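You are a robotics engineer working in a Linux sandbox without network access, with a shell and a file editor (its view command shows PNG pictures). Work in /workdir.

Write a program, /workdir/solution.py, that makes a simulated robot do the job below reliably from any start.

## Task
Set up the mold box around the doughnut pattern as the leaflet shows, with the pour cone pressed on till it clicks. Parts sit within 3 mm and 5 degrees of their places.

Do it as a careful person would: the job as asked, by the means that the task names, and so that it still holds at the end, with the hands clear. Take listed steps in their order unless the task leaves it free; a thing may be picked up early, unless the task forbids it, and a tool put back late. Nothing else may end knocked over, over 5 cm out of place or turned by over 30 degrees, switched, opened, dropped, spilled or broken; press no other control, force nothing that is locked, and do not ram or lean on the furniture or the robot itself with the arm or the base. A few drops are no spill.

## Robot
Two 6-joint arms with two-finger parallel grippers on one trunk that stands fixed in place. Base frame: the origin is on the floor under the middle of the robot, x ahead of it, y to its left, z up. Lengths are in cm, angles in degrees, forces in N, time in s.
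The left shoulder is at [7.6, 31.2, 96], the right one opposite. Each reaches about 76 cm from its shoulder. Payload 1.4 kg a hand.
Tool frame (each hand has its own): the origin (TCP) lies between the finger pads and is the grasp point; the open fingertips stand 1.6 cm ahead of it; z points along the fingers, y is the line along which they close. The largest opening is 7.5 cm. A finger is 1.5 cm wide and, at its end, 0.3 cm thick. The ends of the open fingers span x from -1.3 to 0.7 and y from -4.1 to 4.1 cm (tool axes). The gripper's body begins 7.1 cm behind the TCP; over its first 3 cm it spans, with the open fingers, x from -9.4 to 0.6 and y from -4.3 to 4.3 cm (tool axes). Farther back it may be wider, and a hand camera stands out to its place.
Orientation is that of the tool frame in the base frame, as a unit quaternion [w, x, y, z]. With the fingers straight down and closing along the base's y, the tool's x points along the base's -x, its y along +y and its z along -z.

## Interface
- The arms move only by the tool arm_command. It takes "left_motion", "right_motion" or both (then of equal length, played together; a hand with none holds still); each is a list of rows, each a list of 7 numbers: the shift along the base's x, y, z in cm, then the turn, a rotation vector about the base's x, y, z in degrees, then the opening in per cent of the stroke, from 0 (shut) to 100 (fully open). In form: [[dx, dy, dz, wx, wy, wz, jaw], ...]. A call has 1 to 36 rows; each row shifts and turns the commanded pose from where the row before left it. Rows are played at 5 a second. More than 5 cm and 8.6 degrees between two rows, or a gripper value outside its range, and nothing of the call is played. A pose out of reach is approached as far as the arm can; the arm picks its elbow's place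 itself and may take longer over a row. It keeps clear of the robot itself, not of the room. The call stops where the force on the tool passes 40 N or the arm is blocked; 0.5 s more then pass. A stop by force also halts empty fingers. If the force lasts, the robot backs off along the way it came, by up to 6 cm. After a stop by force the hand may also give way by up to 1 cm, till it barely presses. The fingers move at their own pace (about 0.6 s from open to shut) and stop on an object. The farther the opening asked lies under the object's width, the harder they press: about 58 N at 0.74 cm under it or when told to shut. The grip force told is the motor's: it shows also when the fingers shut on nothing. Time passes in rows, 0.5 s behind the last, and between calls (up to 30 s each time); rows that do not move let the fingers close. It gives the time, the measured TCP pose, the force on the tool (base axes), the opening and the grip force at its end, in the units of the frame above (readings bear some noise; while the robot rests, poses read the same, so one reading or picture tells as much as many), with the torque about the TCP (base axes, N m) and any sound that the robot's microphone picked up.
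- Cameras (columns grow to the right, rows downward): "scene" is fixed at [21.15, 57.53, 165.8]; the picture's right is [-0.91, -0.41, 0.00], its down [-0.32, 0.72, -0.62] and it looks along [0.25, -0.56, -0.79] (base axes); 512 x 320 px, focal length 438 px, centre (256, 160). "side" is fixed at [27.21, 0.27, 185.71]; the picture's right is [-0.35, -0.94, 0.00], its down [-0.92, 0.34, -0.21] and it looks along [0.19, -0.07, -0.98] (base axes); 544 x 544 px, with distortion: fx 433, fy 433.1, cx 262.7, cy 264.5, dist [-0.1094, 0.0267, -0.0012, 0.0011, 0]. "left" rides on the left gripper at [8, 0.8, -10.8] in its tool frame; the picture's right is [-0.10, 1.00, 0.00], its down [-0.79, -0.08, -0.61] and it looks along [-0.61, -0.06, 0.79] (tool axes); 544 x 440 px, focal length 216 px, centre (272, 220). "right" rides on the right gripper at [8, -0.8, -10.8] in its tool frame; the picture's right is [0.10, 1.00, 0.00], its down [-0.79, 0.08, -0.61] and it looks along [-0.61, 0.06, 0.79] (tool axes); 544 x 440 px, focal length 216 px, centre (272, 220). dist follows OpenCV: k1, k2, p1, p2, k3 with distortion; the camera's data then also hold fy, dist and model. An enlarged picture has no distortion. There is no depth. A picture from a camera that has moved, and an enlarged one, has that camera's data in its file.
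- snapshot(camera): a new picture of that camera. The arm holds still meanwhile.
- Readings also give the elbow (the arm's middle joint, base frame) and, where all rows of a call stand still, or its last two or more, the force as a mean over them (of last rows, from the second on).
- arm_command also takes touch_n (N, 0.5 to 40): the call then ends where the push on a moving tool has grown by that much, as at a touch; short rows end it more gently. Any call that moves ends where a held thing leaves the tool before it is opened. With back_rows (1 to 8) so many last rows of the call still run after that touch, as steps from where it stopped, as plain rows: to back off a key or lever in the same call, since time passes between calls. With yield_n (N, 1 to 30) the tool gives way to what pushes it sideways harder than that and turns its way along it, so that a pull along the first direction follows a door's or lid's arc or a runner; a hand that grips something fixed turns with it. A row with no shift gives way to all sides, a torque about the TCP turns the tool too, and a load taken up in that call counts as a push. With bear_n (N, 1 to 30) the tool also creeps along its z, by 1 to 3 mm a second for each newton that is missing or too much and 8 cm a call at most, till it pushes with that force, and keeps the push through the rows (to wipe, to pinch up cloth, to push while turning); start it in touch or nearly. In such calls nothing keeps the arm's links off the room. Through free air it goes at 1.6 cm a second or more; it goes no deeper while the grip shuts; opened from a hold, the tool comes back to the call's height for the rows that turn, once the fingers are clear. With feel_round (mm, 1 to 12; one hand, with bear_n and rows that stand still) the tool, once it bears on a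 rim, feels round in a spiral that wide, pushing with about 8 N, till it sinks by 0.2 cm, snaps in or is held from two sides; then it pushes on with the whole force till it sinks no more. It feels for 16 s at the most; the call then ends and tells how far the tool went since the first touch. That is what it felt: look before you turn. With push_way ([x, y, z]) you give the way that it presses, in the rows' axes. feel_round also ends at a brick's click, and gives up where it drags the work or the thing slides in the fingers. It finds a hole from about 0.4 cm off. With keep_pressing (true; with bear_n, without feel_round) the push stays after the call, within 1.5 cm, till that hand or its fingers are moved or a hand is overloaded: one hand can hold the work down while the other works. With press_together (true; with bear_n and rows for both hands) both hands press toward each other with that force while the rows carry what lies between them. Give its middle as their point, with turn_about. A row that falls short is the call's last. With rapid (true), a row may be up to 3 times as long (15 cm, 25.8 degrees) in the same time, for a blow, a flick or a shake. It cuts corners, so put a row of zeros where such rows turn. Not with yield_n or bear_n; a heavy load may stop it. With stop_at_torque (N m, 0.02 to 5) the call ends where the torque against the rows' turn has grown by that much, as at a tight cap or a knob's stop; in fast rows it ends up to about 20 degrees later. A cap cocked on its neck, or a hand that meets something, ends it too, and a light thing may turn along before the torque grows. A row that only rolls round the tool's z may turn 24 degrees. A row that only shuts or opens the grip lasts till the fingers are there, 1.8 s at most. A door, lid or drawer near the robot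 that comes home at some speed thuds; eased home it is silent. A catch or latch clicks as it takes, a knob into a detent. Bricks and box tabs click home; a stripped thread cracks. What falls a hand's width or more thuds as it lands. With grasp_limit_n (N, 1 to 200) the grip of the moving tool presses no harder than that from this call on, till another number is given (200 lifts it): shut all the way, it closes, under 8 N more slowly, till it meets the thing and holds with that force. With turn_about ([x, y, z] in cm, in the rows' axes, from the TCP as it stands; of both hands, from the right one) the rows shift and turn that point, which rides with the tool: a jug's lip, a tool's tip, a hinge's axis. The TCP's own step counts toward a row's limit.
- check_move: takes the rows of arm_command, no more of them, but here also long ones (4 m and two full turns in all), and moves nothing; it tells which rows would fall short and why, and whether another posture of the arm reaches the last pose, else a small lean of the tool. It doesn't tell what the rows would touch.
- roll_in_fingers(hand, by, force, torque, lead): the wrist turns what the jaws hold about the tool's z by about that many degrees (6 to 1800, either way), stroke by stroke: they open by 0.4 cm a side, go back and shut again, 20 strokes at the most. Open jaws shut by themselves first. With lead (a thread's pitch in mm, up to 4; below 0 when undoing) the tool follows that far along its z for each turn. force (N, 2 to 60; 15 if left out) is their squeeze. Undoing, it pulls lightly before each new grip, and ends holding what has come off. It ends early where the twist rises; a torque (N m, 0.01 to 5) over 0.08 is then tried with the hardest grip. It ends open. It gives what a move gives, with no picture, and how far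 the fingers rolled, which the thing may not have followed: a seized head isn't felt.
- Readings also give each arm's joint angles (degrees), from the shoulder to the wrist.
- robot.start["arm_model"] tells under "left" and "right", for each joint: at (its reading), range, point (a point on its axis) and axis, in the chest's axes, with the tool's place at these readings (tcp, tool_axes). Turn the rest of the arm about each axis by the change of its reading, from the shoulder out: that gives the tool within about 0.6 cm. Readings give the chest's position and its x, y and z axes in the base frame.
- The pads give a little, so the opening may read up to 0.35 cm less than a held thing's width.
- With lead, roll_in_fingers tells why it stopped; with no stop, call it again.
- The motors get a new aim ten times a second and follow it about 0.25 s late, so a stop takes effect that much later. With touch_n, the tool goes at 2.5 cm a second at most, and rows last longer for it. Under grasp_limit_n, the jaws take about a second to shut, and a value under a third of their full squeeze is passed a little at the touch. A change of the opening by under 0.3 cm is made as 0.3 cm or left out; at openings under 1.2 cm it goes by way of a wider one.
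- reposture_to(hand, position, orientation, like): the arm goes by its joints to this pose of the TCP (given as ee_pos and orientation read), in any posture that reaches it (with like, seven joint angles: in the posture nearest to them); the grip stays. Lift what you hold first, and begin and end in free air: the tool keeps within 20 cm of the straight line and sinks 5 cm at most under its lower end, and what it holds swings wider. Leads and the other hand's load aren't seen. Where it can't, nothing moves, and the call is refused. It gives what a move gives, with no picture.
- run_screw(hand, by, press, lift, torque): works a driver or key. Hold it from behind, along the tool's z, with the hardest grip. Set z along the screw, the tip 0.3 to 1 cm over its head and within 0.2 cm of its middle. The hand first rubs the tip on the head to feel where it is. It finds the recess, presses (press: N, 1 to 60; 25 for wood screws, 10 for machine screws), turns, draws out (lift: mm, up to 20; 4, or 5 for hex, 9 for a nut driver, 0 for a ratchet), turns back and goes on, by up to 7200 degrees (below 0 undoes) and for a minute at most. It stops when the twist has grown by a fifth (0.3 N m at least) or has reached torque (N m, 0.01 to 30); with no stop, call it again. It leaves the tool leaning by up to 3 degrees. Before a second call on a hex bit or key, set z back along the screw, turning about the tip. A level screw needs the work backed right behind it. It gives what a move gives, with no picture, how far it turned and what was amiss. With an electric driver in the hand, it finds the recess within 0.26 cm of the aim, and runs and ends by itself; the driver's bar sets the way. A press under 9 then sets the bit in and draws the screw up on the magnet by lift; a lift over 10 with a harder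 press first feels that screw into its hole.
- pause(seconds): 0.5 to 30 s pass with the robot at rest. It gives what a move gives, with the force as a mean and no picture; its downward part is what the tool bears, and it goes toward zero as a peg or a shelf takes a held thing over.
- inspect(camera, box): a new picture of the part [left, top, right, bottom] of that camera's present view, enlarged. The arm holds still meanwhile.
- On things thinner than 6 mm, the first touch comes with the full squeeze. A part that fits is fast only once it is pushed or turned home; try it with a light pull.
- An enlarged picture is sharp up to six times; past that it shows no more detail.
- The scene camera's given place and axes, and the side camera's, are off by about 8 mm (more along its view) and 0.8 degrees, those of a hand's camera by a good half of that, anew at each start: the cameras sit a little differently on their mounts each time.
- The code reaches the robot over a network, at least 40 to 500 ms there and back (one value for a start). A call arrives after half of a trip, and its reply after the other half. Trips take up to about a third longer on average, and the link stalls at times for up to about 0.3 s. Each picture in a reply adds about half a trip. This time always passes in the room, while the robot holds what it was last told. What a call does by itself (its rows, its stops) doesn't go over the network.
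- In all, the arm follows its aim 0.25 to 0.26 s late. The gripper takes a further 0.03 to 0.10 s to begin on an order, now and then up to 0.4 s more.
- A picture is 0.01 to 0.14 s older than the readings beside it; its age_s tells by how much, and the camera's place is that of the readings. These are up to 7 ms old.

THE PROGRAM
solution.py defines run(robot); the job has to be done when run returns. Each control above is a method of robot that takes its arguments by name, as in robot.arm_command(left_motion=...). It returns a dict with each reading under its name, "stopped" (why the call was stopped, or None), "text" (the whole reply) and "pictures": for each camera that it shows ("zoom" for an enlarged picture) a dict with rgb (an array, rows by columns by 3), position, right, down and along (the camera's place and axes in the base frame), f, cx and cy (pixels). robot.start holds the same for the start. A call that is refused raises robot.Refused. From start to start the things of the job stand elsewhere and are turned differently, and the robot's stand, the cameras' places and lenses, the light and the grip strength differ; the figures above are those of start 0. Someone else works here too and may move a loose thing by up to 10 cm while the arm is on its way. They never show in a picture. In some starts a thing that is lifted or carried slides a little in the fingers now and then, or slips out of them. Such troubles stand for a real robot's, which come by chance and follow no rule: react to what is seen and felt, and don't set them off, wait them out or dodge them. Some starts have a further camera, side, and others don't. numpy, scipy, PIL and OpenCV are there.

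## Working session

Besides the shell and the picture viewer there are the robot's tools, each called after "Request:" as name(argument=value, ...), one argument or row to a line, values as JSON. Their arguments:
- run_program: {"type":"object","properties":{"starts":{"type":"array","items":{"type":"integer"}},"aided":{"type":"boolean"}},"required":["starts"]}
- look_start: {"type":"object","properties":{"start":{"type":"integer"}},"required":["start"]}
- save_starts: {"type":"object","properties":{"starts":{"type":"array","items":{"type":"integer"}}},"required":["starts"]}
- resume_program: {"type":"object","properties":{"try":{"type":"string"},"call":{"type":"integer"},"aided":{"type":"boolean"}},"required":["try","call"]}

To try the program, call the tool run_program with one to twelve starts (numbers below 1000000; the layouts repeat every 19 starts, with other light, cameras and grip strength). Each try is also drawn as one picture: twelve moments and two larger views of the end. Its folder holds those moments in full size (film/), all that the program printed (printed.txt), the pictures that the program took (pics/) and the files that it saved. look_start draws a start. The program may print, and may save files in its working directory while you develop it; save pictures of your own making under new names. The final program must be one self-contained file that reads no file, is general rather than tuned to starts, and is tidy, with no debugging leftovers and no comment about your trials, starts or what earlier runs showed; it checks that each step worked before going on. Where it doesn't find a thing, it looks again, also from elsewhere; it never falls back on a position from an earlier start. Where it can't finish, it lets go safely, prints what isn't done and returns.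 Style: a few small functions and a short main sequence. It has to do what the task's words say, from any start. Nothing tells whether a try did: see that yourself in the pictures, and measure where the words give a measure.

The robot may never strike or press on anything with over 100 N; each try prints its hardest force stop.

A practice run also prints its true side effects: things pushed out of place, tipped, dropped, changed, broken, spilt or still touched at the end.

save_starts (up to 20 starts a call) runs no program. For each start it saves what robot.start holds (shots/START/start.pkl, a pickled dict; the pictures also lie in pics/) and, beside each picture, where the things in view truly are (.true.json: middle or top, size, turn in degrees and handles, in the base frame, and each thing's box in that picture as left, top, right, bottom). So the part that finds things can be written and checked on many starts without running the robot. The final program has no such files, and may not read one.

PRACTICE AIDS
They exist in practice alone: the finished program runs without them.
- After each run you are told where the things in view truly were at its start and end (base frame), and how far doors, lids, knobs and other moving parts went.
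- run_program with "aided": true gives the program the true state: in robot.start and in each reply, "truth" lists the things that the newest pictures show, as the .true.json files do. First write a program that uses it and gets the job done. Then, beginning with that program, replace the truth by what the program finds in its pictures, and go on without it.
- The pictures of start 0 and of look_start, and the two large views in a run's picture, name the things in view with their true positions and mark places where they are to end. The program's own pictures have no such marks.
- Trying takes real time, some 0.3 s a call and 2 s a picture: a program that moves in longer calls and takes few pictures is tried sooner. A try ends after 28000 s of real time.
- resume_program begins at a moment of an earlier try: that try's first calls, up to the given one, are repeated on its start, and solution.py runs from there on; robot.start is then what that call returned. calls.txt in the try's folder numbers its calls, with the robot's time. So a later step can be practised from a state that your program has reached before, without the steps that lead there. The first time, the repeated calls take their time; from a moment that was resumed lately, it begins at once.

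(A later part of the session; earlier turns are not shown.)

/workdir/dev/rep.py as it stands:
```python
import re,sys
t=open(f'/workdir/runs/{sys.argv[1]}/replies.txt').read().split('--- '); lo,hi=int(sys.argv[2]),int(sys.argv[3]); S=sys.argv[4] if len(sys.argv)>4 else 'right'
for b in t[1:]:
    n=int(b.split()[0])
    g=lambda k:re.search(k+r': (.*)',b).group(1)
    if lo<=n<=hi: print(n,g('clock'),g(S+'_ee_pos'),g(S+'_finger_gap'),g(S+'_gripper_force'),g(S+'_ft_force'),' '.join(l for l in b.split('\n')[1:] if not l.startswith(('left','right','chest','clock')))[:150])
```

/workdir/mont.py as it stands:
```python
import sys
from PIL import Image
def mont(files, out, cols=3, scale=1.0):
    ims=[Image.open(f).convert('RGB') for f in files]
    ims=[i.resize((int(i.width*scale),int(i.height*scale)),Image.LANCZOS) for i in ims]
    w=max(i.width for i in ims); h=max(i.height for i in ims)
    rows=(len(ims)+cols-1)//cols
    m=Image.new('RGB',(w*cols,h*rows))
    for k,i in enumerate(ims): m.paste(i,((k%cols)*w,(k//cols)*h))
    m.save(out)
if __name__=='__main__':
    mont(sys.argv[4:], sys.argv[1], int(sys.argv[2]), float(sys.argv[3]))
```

Request:
resume_program(
  try="026_start8",
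  call=227,
)

```text
start 8: the program ran to its end; ended at 847 s after 120 calls; force stops 1, the hardest at 46 N; side effects: mold wall3 is still touched; picture: runs/028_start8/film.png
truly, at the start (base frame, cm): doughnut pattern middle [41.8, -28.7, 74.9], turned -129.0 degrees; corner post middle [52.7, 21.4, 77.5], turned -146.0 degrees; corner post middle [38.7, -14.9, 77.5], turned 0.0 degrees; corner post middle [61.1, -10.7, 77.5], turned 55.0 degrees; corner post middle [61.0, -22.4, 77.5], turned -153.0 degrees; mold panel middle [45.0, 29.5, 77.3], turned -22.0 degrees; mold panel middle [43.6, 26.1, 77.3], turned -22.0 degrees; mold panel middle [42.3, 22.8, 77.3], turned -22.0 degrees; mold panel middle [41.0, 19.4, 77.3], turned -22.0 degrees; pour cone middle [35.9, -8.5, 75.8], turned -140.0 degrees; letter a block middle [41.8, -36.0, 75.6], turned -90.0 degrees; display sign middle [49.8, 61.2, 83.5], turned 180.0 degrees; letter m block middle [50.3, -36.0, 75.6], turned -90.0 degrees; letter c block middle [41.8, -43.5, 75.6], turned -90.0 degrees; slotted block middle [43.0, 24.5, 74.8], turned -112.0 degrees; sign rest middle [49.8, 61.5, 75.0], turned -90.0 degrees
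truly, at the end (base frame, cm): doughnut pattern middle [52.9, 5.6, 77.1], turned -87.0 degrees; corner post middle [58.8, 11.5, 78.3], turned 180.0 degrees; corner post middle [46.8, 11.5, 78.3], turned 90.0 degrees; corner post middle [58.8, -0.5, 78.3], turned -1.0 degrees; corner post middle [46.8, -0.5, 78.3], turned 180.0 degrees; mold panel middle [45.1, 29.8, 77.3], turned -22.0 degrees; mold panel middle [54.0, 11.3, 81.7], turned 1.0 degrees; mold panel middle [59.8, 4.6, 81.8], turned -94.0 degrees; mold panel middle [52.3, -1.2, 84.2], turned 0.0 degrees; pour cone middle [52.8, 5.5, 79.8], turned -113.0 degrees; mold base middle [52.8, 5.5, 76.5], turned -90.0 degrees; letter c block middle [41.8, -43.5, 75.6], turned -90.0 degrees; letter a block middle [41.8, -36.0, 75.6], turned -90.0 degrees; slotted block middle [43.1, 24.8, 74.8], turned -112.0 degrees; letter t block middle [50.3, -43.5, 75.6], turned -90.0 degrees; letter m block middle [50.3, -36.0, 75.6], turned -90.0 degrees
   1 0 [0.98 0.37 0.05 0.07 0.1 ] [1.02 0.36 0.13] -0.3
   [ 1.46  0.88  0.01 -0.03  0.82]
  letgo z 80.63 [-2.3  0.1  4.9] stops so far: 1, the hardest at 46 N stopped in row 18 (left
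panel l0.5 t30 a0 h-25>-4 [53. -2.]
  bfit 28 panel held 0.33 52 [ 0.  -0.  -0.2  0.   0.9 -0. ]
  watch [ 0. -0. -0. -0.  0.  0.]
  own [ 0.   -0.01  0.    0.01  0.   -0.  ]
  fit 30 plate 0.61 109 sw 0.1 [ 0.21 -0.25  0.17  1.49  0.95  0.43]
  bfit 31 panel held 0.39 66 [ 0.3 -0.  -0.1  0.   3.1 -0. ]
   0 0 [ 0.12 -1.27 -0.05 -0.05  0.15] [ 0.12 -1.27  0.15] 6.7
  fit 32 plate 0.62 110 sw 0.1 [ 0.23 -0.25  0.19  1.48  0.94  0.45]
  bfit 33 panel held 0.39 66 [ 0.4 -0.  -0.2  0.   4.2 -0. ]
   0 0.09 [ 0.22 -1.2  -0.01  0.01  0.23] [ 0.22 -1.2   0.23] 7.0
  fit 34 plate 0.60 108 sw -0.1 [ 0.17 -0.28  0.19  1.5   0.99  0.44]
  bfit 35 panel held 0.44 75 [ 0.6 -0.  -0.2  0.   4.3 -0. ]
   0 -0.09 [ 0.21 -1.15 -0.22 -0.23  0.02] [ 0.21 -1.15  0.02] 6.9
  fit 36 plate 0.55 97 sw -0.7 [ 0.05 -0.35  0.23  1.54  1.05  0.46]
  bfit 37 panel held 0.40 68 [ 0.5 -0.  -0.2  0.   4.9 -0. ]
   0 0.18 [ 0.29 -0.98  0.05  0.07  0.08] [ 0.29 -0.98  0.08] 0.9
  fit 38 plate 0.64 111 sw 0.3 [ 0.26 -0.25  0.18  1.46  0.91  0.42]
  bfit 39 panel held 0.39 63 [ 0.1 -0.  -0.   0.   6.5 -0. ]
   1 0 [ 0.6  -0.15 -0.27 -0.23  0.31] [ 0.6  -0.15  0.31] 6.8
  fit 40 plate 0.56 101 sw -1.0 [ 0.06 -0.35  0.23  1.11  1.15  1.11]
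  bfit 41 panel held 0.38 59 [ 0.  -0.   0.1 -0.   8.  -0. ]
   1 0.09 [ 0.77  0.04 -0.3  -0.26  0.48] [0.77 0.04 0.48] 4.2
  fit 42 plate 0.62 108 sw 0.2 [ 0.22 -0.24  0.16  1.48  0.95  0.43]
  bfit 43 panel held 0.39 61 [ 0.   0.   0.1 -0.   8.9 -0. ]
   1 -0.09 [ 0.83  0.09 -0.51 -0.46  0.46] [0.83 0.09 0.46] 5.9
  fit 44 plate 0.57 98 sw -0.4 [ 0.15 -0.28  0.21  1.52  0.99  0.48]
  bfit 45 panel held 0.39 61 [ 0.3 -0.  -0.  -0.   9.  -0. ]
   1 0.18 [ 0.85  0.12 -0.2  -0.17  0.35] [0.85 0.12 0.35] 7.5
  fit 46 plate 0.64 111 sw 0.0 [ 0.22 -0.24  0.16  1.51  0.97  0.44]
  bfit 47 panel held 0.38 60 [ 0.2 -0.   0.  -0.   9.3 -0. ]
   1 -0.18 [ 0.89  0.21 -0.24 -0.22  0.3 ] [0.89 0.21 0.3 ] 1.3
  fit 48 plate 0.63 110 sw -0.1 [ 0.21 -0.25  0.18  1.51  0.96  0.46]
  bfit 49 panel held 0.40 62 [ 0.4 -0.  -0.  -0.   9.5 -0. ]
   1 0.27 [ 0.88  0.2  -0.18 -0.16  0.21] [0.88 0.2  0.21] 3.8
  fit 50 plate 0.58 102 sw -0.5 [ 0.11 -0.31  0.21  1.53  1.02  0.46]
  bfit 51 panel held 0.40 63 [-0.1  0.  -0.  -0.  10.1 -0. ]
   1 -0.27 [ 0.9   0.04 -0.63 -0.57  0.65] [0.9  0.04 0.65] 4.8
```

```bash
cd /workdir; head -22 runs/028_start8/printed.txt; python3 dev/rep.py 028_start8 228 350 left | grep -i -E "stop|reach"; python3 mont.py pics/a.png 3 1 $(ls runs/028_start8/fits/*.jpg | sed -n '5p;6p;7p;11p;17p;28p')
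```

```text
panel l3.3 t60 a1 h-25>-94 [60.  4.]
  fit 5 plate 0.58 125 sw 0.8 [ 0.43 -0.12  0.31  1.19  1.12  0.42]
  bfit 6 panel held 1.00 84 [-0.9 -0.  -0.4 -0.   0.6 -0. ]
  watch [-0.96 -0.   -0.37 -0.    0.6  -0.  ]
  bfit 7 panel held 0.34 103 [-0.   0.1 -0.  -0.  -0.   0. ]
  own [-0.    0.07  0.01  0.05  0.   -0.01]
  fit 8 plate 0.59 128 sw 0.5 [ 0.41 -0.12  0.29  1.2   1.16  0.44]
   0 0 [ 0.58 -0.64 -0.12 -0.09 -0.15] [ 0.59 -0.66 -0.23] 0.4
  fit 10 plate 0.58 126 sw 0.4 [ 0.44 -0.13  0.28  1.23  1.15  0.44]
   1 0 [ 1.04  0.49 -0.01 -0.01 -0.18] [ 1.03  0.48 -0.15] 0.8
   [2.78 1.17 0.89 0.36 1.75]
  letgo z 79.82 [-2.5  9.2 21.5] 
panel l0.5 t25 a0 h-25>-4 [54. 10.]
  fit 16 plate 0.60 103 sw -0.1 [ 0.24 -0.2   0.24  1.22  1.39  0.3 ]
  bfit 17 panel held 1.00 40 [-0.7 -0.  -0.9 -0.  -2.3  0. ]
  watch [-0.58 -0.   -0.87 -0.   -2.29  0.  ]
  bfit 18 panel held 0.63 133 [-0. -0. -0. -0. -0. -0.]
  own [ 0.   -0.01  0.    0.01 -0.01  0.01]
  fit 19 plate 0.61 106 sw -0.1 [ 0.21 -0.22  0.22  1.24  1.41  0.26]
   0 0 [ 0.48 -0.82 -0.15 -0.14 -0.02] [ 0.54 -0.78 -0.03] 0.4
  fit 21 plate 0.59 102 sw 0.4 [ 0.24 -0.2   0.21  1.18  1.39  0.24]
   1 0 [0.98 0.37 0.05 0.07 0.1 ] [1.02 0.36 0.13] -0.3
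288 735.2 [54.29, 10.82, 86.6] 0.41 51.2 [-2.3, 0.1, 4.9] stops so far: 1, the hardest at 46 N stopped in row 18 (left hand): the force on the tool passed its limit at 46 N (the readings are from after the st
289 737.3 [54.24, 10.85, 86.66] 0.41 51.2 [-4.0, 2.1, 1.2] stops so far: 1, the hardest at 46 N 
290 738.6 [54.2, 10.74, 86.58] 1.92 0.1 [-4.1, 2.3, -0.2] stops so far: 1, the hardest at 46 N 
291 740.5 [54.02, 10.63, 90.03] 1.92 0.2 [0.4, -0.1, -1.6] stops so far: 1, the hardest at 46 N 
292 744.1 [41.34, 19.03, 84.19] 2.41 0.1 [1.1, -0.2, 1.1] stops so far: 1, the hardest at 46 N 
295 748.3 [41.32, 19.21, 83.03] 2.41 0.0 [-0.3, -0.3, -1.0] stops so far: 1, the hardest at 46 N 
296 751.8 [41.7, 19.3, 83.08] 2.41 0.0 [-0.4, 0.7, 0.4] stops so far: 1, the hardest at 46 N 
297 753.5 [41.58, 19.24, 79.29] 2.41 0.1 [0.0, 0.4, 1.4] stops so far: 1, the hardest at 46 N 
298 756.3 [41.67, 19.21, 79.15] 2.41 0.0 [0.9, -1.1, 0.3] stops so far: 1, the hardest at 46 N 
299 757.6 [41.78, 19.16, 79.17] 0.41 50.5 [-2.2, 0.5, 0.8] stops so far: 1, the hardest at 46 N 
300 759.3 [41.61, 19.17, 81.6] 0.41 50.4 [0.5, -0.6, -1.9] stops so far: 1, the hardest at 46 N 
301 763.6 [50.48, -1.24, 92.64] 0.41 51.2 [-4.1, 3.7, -2.5] stops so far: 1, the hardest at 46 N 
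303 765.3 [51.9, -1.1, 88.2] 0.41 51.0 [-4.5, 2.6, -1.3] stops so far: 1, the hardest at 46 N 
304 768.8 [52.12, -1.16, 88.13] 0.41 51.2 [-1.1, 1.9, -0.5] stops so far: 1, the hardest at 46 N 
305 772.3 [52.02, -1.01, 88.08] 0.41 51.0 [4.1, -3.3, -0.8] stops so far: 1, the hardest at 46 N 
306 775.8 [52.41, -1.19, 88.44] 0.41 50.4 [-0.6, 1.1, -1.6] stops so far: 1, the hardest at 46 N 
311 778.8 [51.87, -1.46, 87.63] 0.41 50.9 [5.0, -4.2, 0.4] stops so far: 1, the hardest at 46 N 
312 782.3 [52.02, -1.4, 87.98] 0.41 51.0 [-2.5, 2.3, -0.3] stops so far: 1, the hardest at 46 N 
313 785.9 [51.89, -1.46, 87.74] 0.41 51.1 [-2.9, 3.2, -0.8] stops so far: 1, the hardest at 46 N 
314 789.4 [51.84, -1.31, 87.78] 0.41 50.7 [0.2, -0.5, 1.0] stops so far: 1, the hardest at 46 N 
315 793.7 [52.02, -1.41, 87.27] 0.41 50.8 [0.4, -1.2, 6.7] stops so far: 1, the hardest at 46 N 
318 799.0 [52.09, -1.32, 87.18] 0.41 51.0 [3.2, -3.5, 7.0] stops so far: 1, the hardest at 46 N 
321 804.2 [51.9, -1.59, 87.16] 0.41 50.9 [2.3, -2.1, 6.9] stops so far: 1, the hardest at 46 N 
324 809.4 [52.01, -1.3, 87.04] 0.41 51.4 [-3.5, 2.8, 0.9] stops so far: 1, the hardest at 46 N 
327 814.6 [52.47, -1.58, 86.47] 0.41 51.3 [2.6, -2.6, 6.8] stops so far: 1, the hardest at 46 N 
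330 819.8 [52.65, -1.61, 86.29] 0.41 51.0 [-3.2, 3.0, 4.2] stops so far: 1, the hardest at 46 N 
333 825.0 [52.61, -1.8, 86.24] 0.41 51.1 [2.8, -2.8, 5.9] stops so far: 1, the hardest at 46 N 
336 830.2 [52.52, -1.51, 86.21] 0.41 51.4 [3.9, -3.1, 7.5] stops so far: 1, the hardest at 46 N 
339 835.5 [52.49, -1.6, 86.14] 0.41 50.5 [-2.4, 3.0, 1.3] stops so far: 1, the hardest at 46 N 
342 840.6 [52.41, -1.5, 86.15] 0.41 51.4 [-0.3, 1.5, 3.8] stops so far: 1, the hardest at 46 N 
345 845.8 [52.76, -1.9, 86.23] 0.41 50.8 [5.1, -3.9, 4.8] stops so far: 1, the hardest at 46 N 
```

View /workdir/pics/a.png

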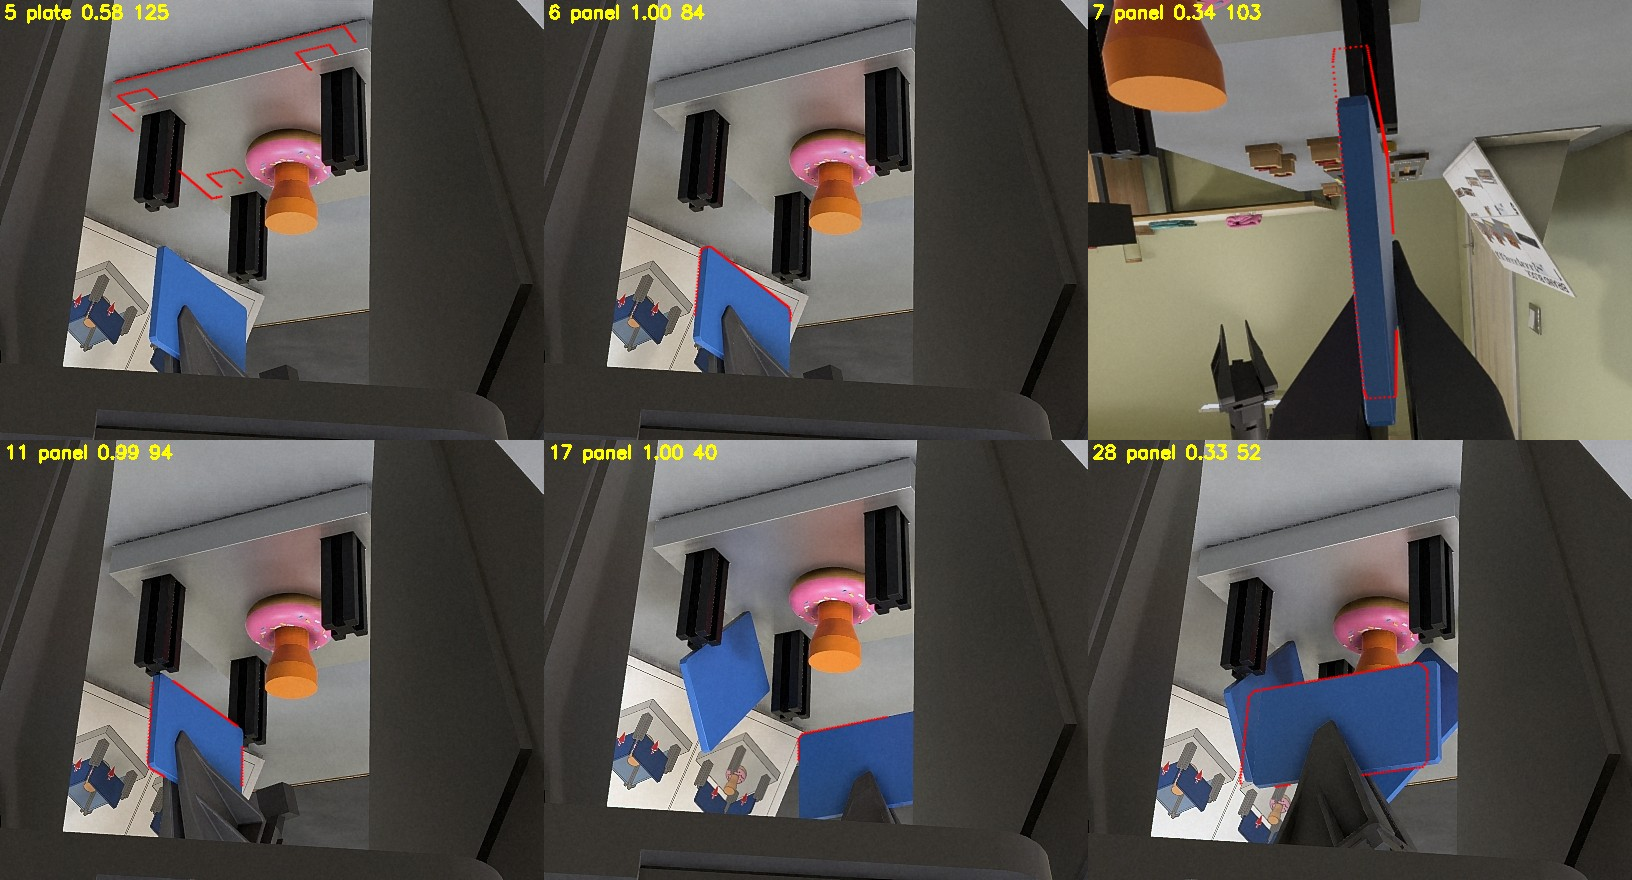

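```bash
cd /workdir; ls; ls dev dev/src; wc -l dev/src/*; cat dev/build.sh
```

```text
__pycache__
dev
mont.py
pics
runs
shots
solution.py
start0
dev:
base.py
blob.py
build.sh
cal.pkl
ck.sh
debug.py
kin.py
lib0.py
log0.pkl
m1.py
m2.py
m3.py
m4.py
m5.py
m6.py
m_survey.py
off.py
rep.py
sol.py
src
t1.py
t10.py
t11.py
t12.py
t13.py
t14.py
t15.py
t2.py
t3.py
t4.py
t5.py
t6.py
t7.py
t8.py
t9.py
vis0.py

dev/src:
10_geometry.py
20_shapes.py
30_vision.py
40_arm.py
50_finding.py
60_planning.py
70_bench.py
80_handling.py
   82 dev/src/10_geometry.py
   92 dev/src/20_shapes.py
  195 dev/src/30_vision.py
  226 dev/src/40_arm.py
  134 dev/src/50_finding.py
  114 dev/src/60_planning.py
  118 dev/src/70_bench.py
  146 dev/src/80_handling.py
 1107 total
#!/bin/bash
# usage: build.sh [extra files appended for development]
cd /workdir/dev; cat src/*.py "$@" > /workdir/solution.py; cat src/*.py > sol.py; python3 -m py_compile /workdir/solution.py
```

```bash
cd /workdir/dev; cat src/10_geometry.py src/20_shapes.py src/30_vision.py
```

```text
"""Sets up the mold box: doughnut, pour cone, four corner posts, four panels.

Everything is measured with the hand cameras, by fitting the parts' outlines to the pictures.
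The base plate doubles as the target against which each arm is calibrated. The tight fits are
entered edge first, so that the soft wrist can slide them home. Units: cm, degrees, N.
"""
import itertools

import cv2
import numpy as np
from numpy.linalg import inv, norm
from scipy.optimize import least_squares
from scipy.spatial import ConvexHull
from scipy.spatial.transform import Rotation

X, Y, Z = np.eye(3)
TABLE = 74.0                    # height given to the table; the calibration absorbs any difference
PLATE_TOP = 2.2
SOCKET_DEPTH = 1.4
SOCKET_OFFSET = 6.0
PIN_SHOULDER = 1.8
PIN_TIP = 2.75
RACK_FLOOR = 0.5
RACK_PITCH = 3.6
HEIGHT = {"doughnut": 1.8, "cone": 3.6, "post": 7.0, "panel": 5.6}
WIDTH = {"doughnut": 5.6, "cone": 3.2, "post": 2.0, "panel": 0.5}
OPENING = {"doughnut": 7.5, "cone": 5.2, "post": 3.8, "panel": 2.4}


class Trouble(Exception):
    """A step did not work out."""


# ---------------------------------------------------------------- poses (4 x 4 matrices)

def pose(place=(0, 0, 0), turn=(0, 0, 0)):
    """Pose from a place and a rotation vector."""
    frame = np.eye(4)
    frame[:3, :3] = cv2.Rodrigues(np.radians(np.array(turn, float)))[0]
    frame[:3, 3] = place
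    return frame


def apply(frame, points):
    return np.asarray(points, float) @ frame[:3, :3].T + frame[:3, 3]


def change(start, end):
    """Shift and rotation vector, in the outer axes, that take one pose to another."""
    turn = Rotation.from_matrix(end[:3, :3] @ start[:3, :3].T).as_rotvec(degrees=True)
    return np.r_[end[:3, 3] - start[:3, 3], turn]


def changed(frame, step):
    """Inverse of change()."""
    result = pose(turn=step[3:]) @ frame
    result[:3, 3] = frame[:3, 3] + step[:3]
    return result


def between(start, end, count):
    """So many poses that lead evenly from one pose up to and including another."""
    return [changed(start, change(start, end) * (k + 1) / count) for k in range(count)]


def raised(frame, height):
    return pose(Z * height) @ frame


def yaw_of(frame):
    return np.degrees(np.arctan2(frame[1, 0], frame[0, 0]))


def tilt_of(frame):
    return np.degrees(np.arccos(np.clip(frame[2, 2], -1, 1)))


def tool_pose(place, heading, tilt):
    """Fingers down, swung forward by tilt, toward the given compass heading."""
    return pose(place, Z * heading) @ pose(turn=Y * (180 - tilt))


# ---------------------------------------------------------------- shapes (lists of convex solids)

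class Solid:
    def __init__(self, corners):
        hull = ConvexHull(corners)
        self.corners = hull.points[hull.vertices]
        self.planes = np.unique(hull.equations.round(4), axis=0)


def box(xs, ys, zs):
    return Solid(list(itertools.product(xs, ys, zs)))


def lathe(*profile):
    angles = np.linspace(0, 2 * np.pi, 32, endpoint=False)
    return Solid([(r * np.cos(a), r * np.sin(a), z) for r, z in profile for a in angles])


def finger(side):
    """Sections along a finger: z, its far and near edge in x, its thickness."""
    sections = [(1.6, -0.6, 0.62, 0.28), (0.0, -2.0, 0.66, 0.55), (-2.6, -4.4, 0.72, 1.2),
                (-5.4, -10.0, 0.9, 2.3), (-7.1, -10.0, 0.9, 2.3)]
    rings = [[(x, side * y, z) for x in (far, near) for y in (0, thick)]
             for z, far, near, thick in sections]
    return [Solid(a + b) for a, b in zip(rings, rings[1:])]


CORNERS = [(1, 1), (1, -1), (-1, 1), (-1, -1)]
SHAPES = {
    "doughnut": [lathe(*[(1.9 + 0.9 * np.sin(a), 0.9 - 0.9 * np.cos(a))
                         for a in np.linspace(0, np.pi, 9)])],
    "cone": [lathe((1.1, 0), (1.1, 1.3)), lathe((1.1, 1.3), (1.6, 2.5), (1.6, 3.6))],
    "post": [box((-0.5, 0.5), (-0.5, 0.5), (0.03, 6.96))]
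            + [box((0.32 * i, 0.98 * i), (0.32 * j, 0.98 * j), (0.03, 6.96)) for i, j in CORNERS],
    "panel": [Solid([(i * x, j * 0.25, z) for i, j in CORNERS
                     for x, z in ((5.15, 0), (5.45, 0.3), (5.45, 5.3), (5.15, 5.6))])],
    "plate": [box((-8.5, 8.5), (-8.5, 8.5), (-0.001, 0))]
             + [box(SOCKET_OFFSET * i + np.array([-1.035, 1.035]),
                    SOCKET_OFFSET * j + np.array([-1.035, 1.035]), (-0.001, 0)) for i, j in CORNERS],
    "pin": [lathe((0.8, 0), (0.8, PIN_SHOULDER), (0.3, PIN_TIP))],
    "rack": [box((-4.5, 4.5), (-7, 7), (0, 1.7))],
    "clutter": [box((-0.6, 0.6), (-0.6, 0.6), (0, 3.3))],
    "left finger": finger(1),
    "right finger": finger(-1),
    "palm": [box((-10, 1), (-4.5, 4.5), (-16, -6.3))],
    "camera": [box((7.0, 10.6), (-2.2, 2.2), (-13.5, -10.0)), box((1, 7), (-1.3, 1.3), (-13, -11))],
    "slab": [box((-8.5, 8.5), (-8.5, 8.5), (-PLATE_TOP, 0))],
}
SHAPES["panels"] = [Solid(SHAPES["panel"][0].corners + Y * RACK_PITCH * k)
                    for k in (-1.5, -0.5, 0.5, 1.5)]


class Thing:
    """A shape at a pose. A part's origin is the middle of its underside; the plate's, of its top."""

    def __init__(self, kind, frame, shape=None):
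        self.kind, self.pose = kind, frame
        self.shape = SHAPES[kind] if shape is None else shape
        self.radius = max(np.abs(solid.corners[:, :2]).max() for solid in self.shape) * 1.4

    @property
    def place(self):
        return self.pose[:3, 3]

    def corners(self):
        return apply(self.pose, np.vstack([solid.corners for solid in self.shape]))

    def blocks(self, eye, points, margin=0.0, reach=1.0):
        """Which sight lines from the eye to the points (or reach times as far) hit this thing."""
        inward = inv(self.pose)
        eye = apply(inward, eye)
        rays = apply(inward, points) - eye
        hit = np.zeros(len(rays), bool)
        for solid in self.shape:
            slope = rays @ solid.planes[:, :3].T + 1e-12
            cross = (margin - solid.planes[:, :3] @ eye - solid.planes[:, 3]) / slope
            enter = np.where(slope < 0, cross, 0).max(1)
            hit |= np.maximum(enter, 0) < np.where(slope > 0, cross, reach).min(1)
        return hit

    def distance(self, points):
        """A lower bound of the distance to the points; negative inside."""
        local = apply(inv(self.pose), points)
        return np.min([(local @ solid.planes[:, :3].T + solid.planes[:, 3]).max(-1)
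                       for solid in self.shape], 0)


def gripper(tool, opening):
    return [Thing("left finger", tool @ pose(Y * opening / 2)),
            Thing("right finger", tool @ pose(-Y * opening / 2)), Thing("palm", tool)]


# ---------------------------------------------------------------- pictures and outline fitting

def ramp(value, low, high):
    return np.clip((value - low) / (high - low), 0, 1)


def likeness(kind, rgb):
    """How well colours, given relative to the table's grey, match a kind of thing (0 to 1)."""
    r, g, b = rgb[..., 0], rgb[..., 1], rgb[..., 2]

    def excess(one, other):
        return (one - other) / (one + other + 0.1)

    if kind in ("panel", "panels"):
        return ramp(excess(b, r), 0.08, 0.22)
    if kind == "post":
        return ramp(rgb.max(-1), 0.7, 0.35) * ramp(excess(b, r), 0.3, 0.15)
    if kind == "fingertips":
        return ramp(rgb.max(-1), 0.9, 0.5)
    if kind == "cone":
        return ramp(excess(r, b), 0.12, 0.3) * ramp(excess(g, b), 0.03, 0.12)
    if kind == "icing":
        return ramp(excess(r, g), 0.06, 0.14) * ramp(excess(b, g), 0.0, 0.05)
    return ramp(excess(r, np.minimum(g, b)), 0.07, 0.18)


def sample(image, pixels):
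    flat = pixels.reshape(len(pixels), -1, 2).astype(np.float32)
    values = cv2.remap(image, flat[..., 0], flat[..., 1], cv2.INTER_LINEAR,
                       borderMode=cv2.BORDER_REPLICATE)
    return values.reshape(pixels.shape[:-1] + image.shape[2:])


def camera_of(data):
    camera = pose(data["position"])
    axes = np.c_[data["right"], data["down"], data["along"]]
    camera[:3, :3] = Rotation.from_matrix(axes).as_matrix()
    return camera


class Picture:
    """A picture with its colours relative to the table's grey and the camera's believed pose."""

    def __init__(self, data, camera, grey, hand):
        self.rgb = data["rgb"].astype(np.float32) / np.float32(grey)
        self.size = np.array(self.rgb.shape[1::-1])
        self.focal = data["f"]
        self.centre = np.array([data["cx"], data["cy"]]) - 0.5
        self.data, self.camera, self.hand = data, camera, hand

    @property
    def eye(self):
        return self.camera[:3, 3]

    def project(self, points):
        seen = apply(inv(self.camera), points)
        return seen[..., :2] / np.maximum(seen[..., 2:], 0.01) * self.focal + self.centre

    def contains(self, pixels):
        return ((pixels > 3) & (pixels < self.size - 4)).all(-1)


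def solid_outline(picture, corners):
    """Points along a convex solid's silhouette, with their outward normals in the picture."""
    depth = apply(inv(picture.camera), corners)[:, 2] - 1
    ahead = depth > 0
    if ahead.sum() < 2:
        return np.zeros((0, 3)), np.zeros((0, 2))
    share = (depth[ahead, None] / (depth[ahead, None] - depth[~ahead]))[..., None]
    cuts = corners[ahead, None] * (1 - share) + corners[~ahead] * share
    corners = np.vstack([corners[ahead], cuts.reshape(-1, 3)])
    ring = corners[cv2.convexHull(np.float32(picture.project(corners)), returnPoints=False)[:, 0]]
    edges = np.roll(ring, -1, 0) - ring
    lengths = norm(edges, axis=1) + 1e-9
    ends = np.cumsum(lengths)
    step = 3 * norm(ring.mean(0) - picture.eye) / picture.focal
    along = np.arange(step / 2, ends[-1], step)
    k = np.searchsorted(ends, along)
    points = ring[k] + edges[k] * (1 - (ends[k] - along) / lengths[k])[:, None]
    ways = picture.project(ring[k] + edges[k]) - picture.project(ring[k])
    return points, ways[:, ::-1] * [1, -1] / (norm(ways, axis=1)[:, None] + 1e-9)


def outline(picture, thing, others):
    """The stretches of a thing's silhouette that the picture can show."""
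    pieces = [solid_outline(picture, apply(thing.pose, solid.corners)) for solid in thing.shape]
    points, normals = (np.vstack(part) for part in zip(*pieces))
    keep = picture.contains(picture.project(points))
    points, normals = points[keep], normals[keep]
    keep = np.ones(len(points), bool)
    if thing.kind != "plate":
        pixel = (points - picture.eye) @ picture.camera[:3, 2:3] / picture.focal
        outside = points + 1.5 * pixel * normals @ picture.camera[:3, :2].T
        keep = ~thing.blocks(picture.eye, outside, reach=9)
    for other in others:
        keep &= ~other.blocks(picture.eye, points, margin=0.12)
    return points[keep], normals[keep]


def edge_evidence(picture, kind, pixels, normals, span):
    """Offsets across the outline, and how much each looks like the thing's edge at each point."""
    step = max(0.5, span / 12)
    offsets = np.arange(-round(span / step) - 4, round(span / step) + 5) * step
    image = cv2.GaussianBlur(picture.rgb, (0, 0), max(0.6, 0.7 * step))
    line = pixels[:, None] + offsets[:, None] * normals[:, None]
    sideways = (normals[:, ::-1] * [-1, 1])[:, None]
    colours = np.mean([sample(image, line + k * sideways) for k in (-1.2, 0, 1.2)], 0)
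    contrast = norm(colours[:, 5:-3] - colours[:, 3:-5], axis=2)
    if kind != "plate":
        match = likeness(kind, colours)
        contrast *= 0.5 * np.clip(match[:, :-8] - match[:, 8:], 0, 1)
    return offsets[4:-4], contrast


def best_shift(offsets, contrast, slopes, here, spread):
    """Random search for the pose change that lays most of the outline on edges."""
    merit = contrast / (contrast + max(0.04, np.median(contrast.max(1))))
    span, rows = offsets[-1], np.arange(len(merit))
    stiffness = np.diag(spread ** -2.0) + slopes.T @ slopes / len(merit) * (2.5 / span) ** 2
    root = np.linalg.cholesky(inv(stiffness))
    random = np.random.default_rng(0)
    best = np.zeros((1, 7))
    for width in (1, 0.4, 0.25, 0.15, 0.1):
        trials = best[np.arange(900) % len(best)] + width * random.normal(size=(900, 7)) @ root.T
        trials = np.vstack([best, trials])
        cells = np.rint((trials @ slopes.T + span) / (offsets[1] - offsets[0])).astype(int)
        inside = (cells >= 0) & (cells < len(offsets))
        score = (merit[rows, np.clip(cells, 0, len(offsets) - 1)] * inside).mean(1)
        score -= 0.004 * (((here + trials) / spread) ** 2).sum(1)
        best = trials[np.argsort(-score)[:12]]
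    return best[0]


def nearest_shift(offsets, contrast, slopes, here, spread):
    """Robust least squares on the nearest edges; also gives which points found one."""
    span, rows = offsets[-1], np.arange(len(contrast))
    k = np.argmax((contrast * np.exp(-0.5 * (offsets / span) ** 2))[:, 1:-1], 1) + 1
    before, peak, after = (contrast[rows, k + i] for i in (-1, 0, 1))
    bend = np.minimum(before - 2 * peak + after, -1e-9)
    goal = offsets[k] + 0.5 * (offsets[1] - offsets[0]) * np.clip((before - after) / bend, -1, 1)
    strength = ramp(peak, 0.012, 0.04)
    step = np.zeros(7)
    for scale in (0.6, 0.4, 0.25, 0.25):
        weight = strength / (1 + ((goal - slopes @ step) / (scale * span)) ** 2) ** 2
        weight *= min(0.5, 25 / len(weight))
        step = np.linalg.solve(slopes.T @ (slopes * weight[:, None]) + np.diag(spread ** -2.0),
                               slopes.T @ (weight * goal) - here / spread ** 2)
    return step, strength * (np.abs(goal - slopes @ step) < 1.5)


def fit(picture, thing, spread, others=(), span=12, pivot=None):
    """Moves a copy of the thing till its outline lies on the picture's edges.

    spread holds the likely shifts and turns about the pivot's axes (the thing's own if left out).
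    The outline may also swell or shrink a little, as blur and glare make it do.
    The copy's support is the share of its visible outline that was found, its count the points.
    """
    pivot = thing.pose if pivot is None else pivot
    spread, local = np.r_[spread, 1.5], inv(pivot) @ thing.pose
    spans = [span / 2 ** k for k in range(5) if span / 2 ** k > 4] + [4, 3, 2.5]
    here, found = np.zeros(7), np.zeros(1)

    def moved(x):
        return pivot @ pose(x[:3], x[3:6]) @ local

    for span in spans:
        points, normals = outline(picture, Thing(thing.kind, moved(here), thing.shape), others)
        if len(points) < 12:
            found = np.zeros(1)
            break
        pixels, own = picture.project(points), apply(inv(moved(here)), points)
        slopes = np.array([((picture.project(apply(moved(here + nudge), own)) - pixels)
                            * normals).sum(1) / 0.001 for nudge in 0.001 * np.eye(7)]).T
        slopes[:, 6] = 1
        evidence = edge_evidence(picture, thing.kind, pixels + here[6] * normals, normals, span)
        if span > 4:
            step = best_shift(*evidence, slopes, here, spread)
        else:
            step, found = nearest_shift(*evidence, slopes, here, spread)
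        here = here + step
    result = Thing(thing.kind, moved(here), thing.shape)
    result.support, result.count, result.swell = found.mean(), found.sum(), here[6]
    return result


def best_fit(picture, thing, spread, others, pivot=None):
    """A fit that is tried with an ever wider search till nearly all of the outline is found."""
    fits = []
    for span, share in ((16, 0.4), (40, 1), (80, 1.6)):
        fits.append(fit(picture, thing, np.multiply(spread, share), others, span, pivot))
        if fits[-1].support > 0.88:
            break
    return max(fits, key=lambda found: found.support)
```

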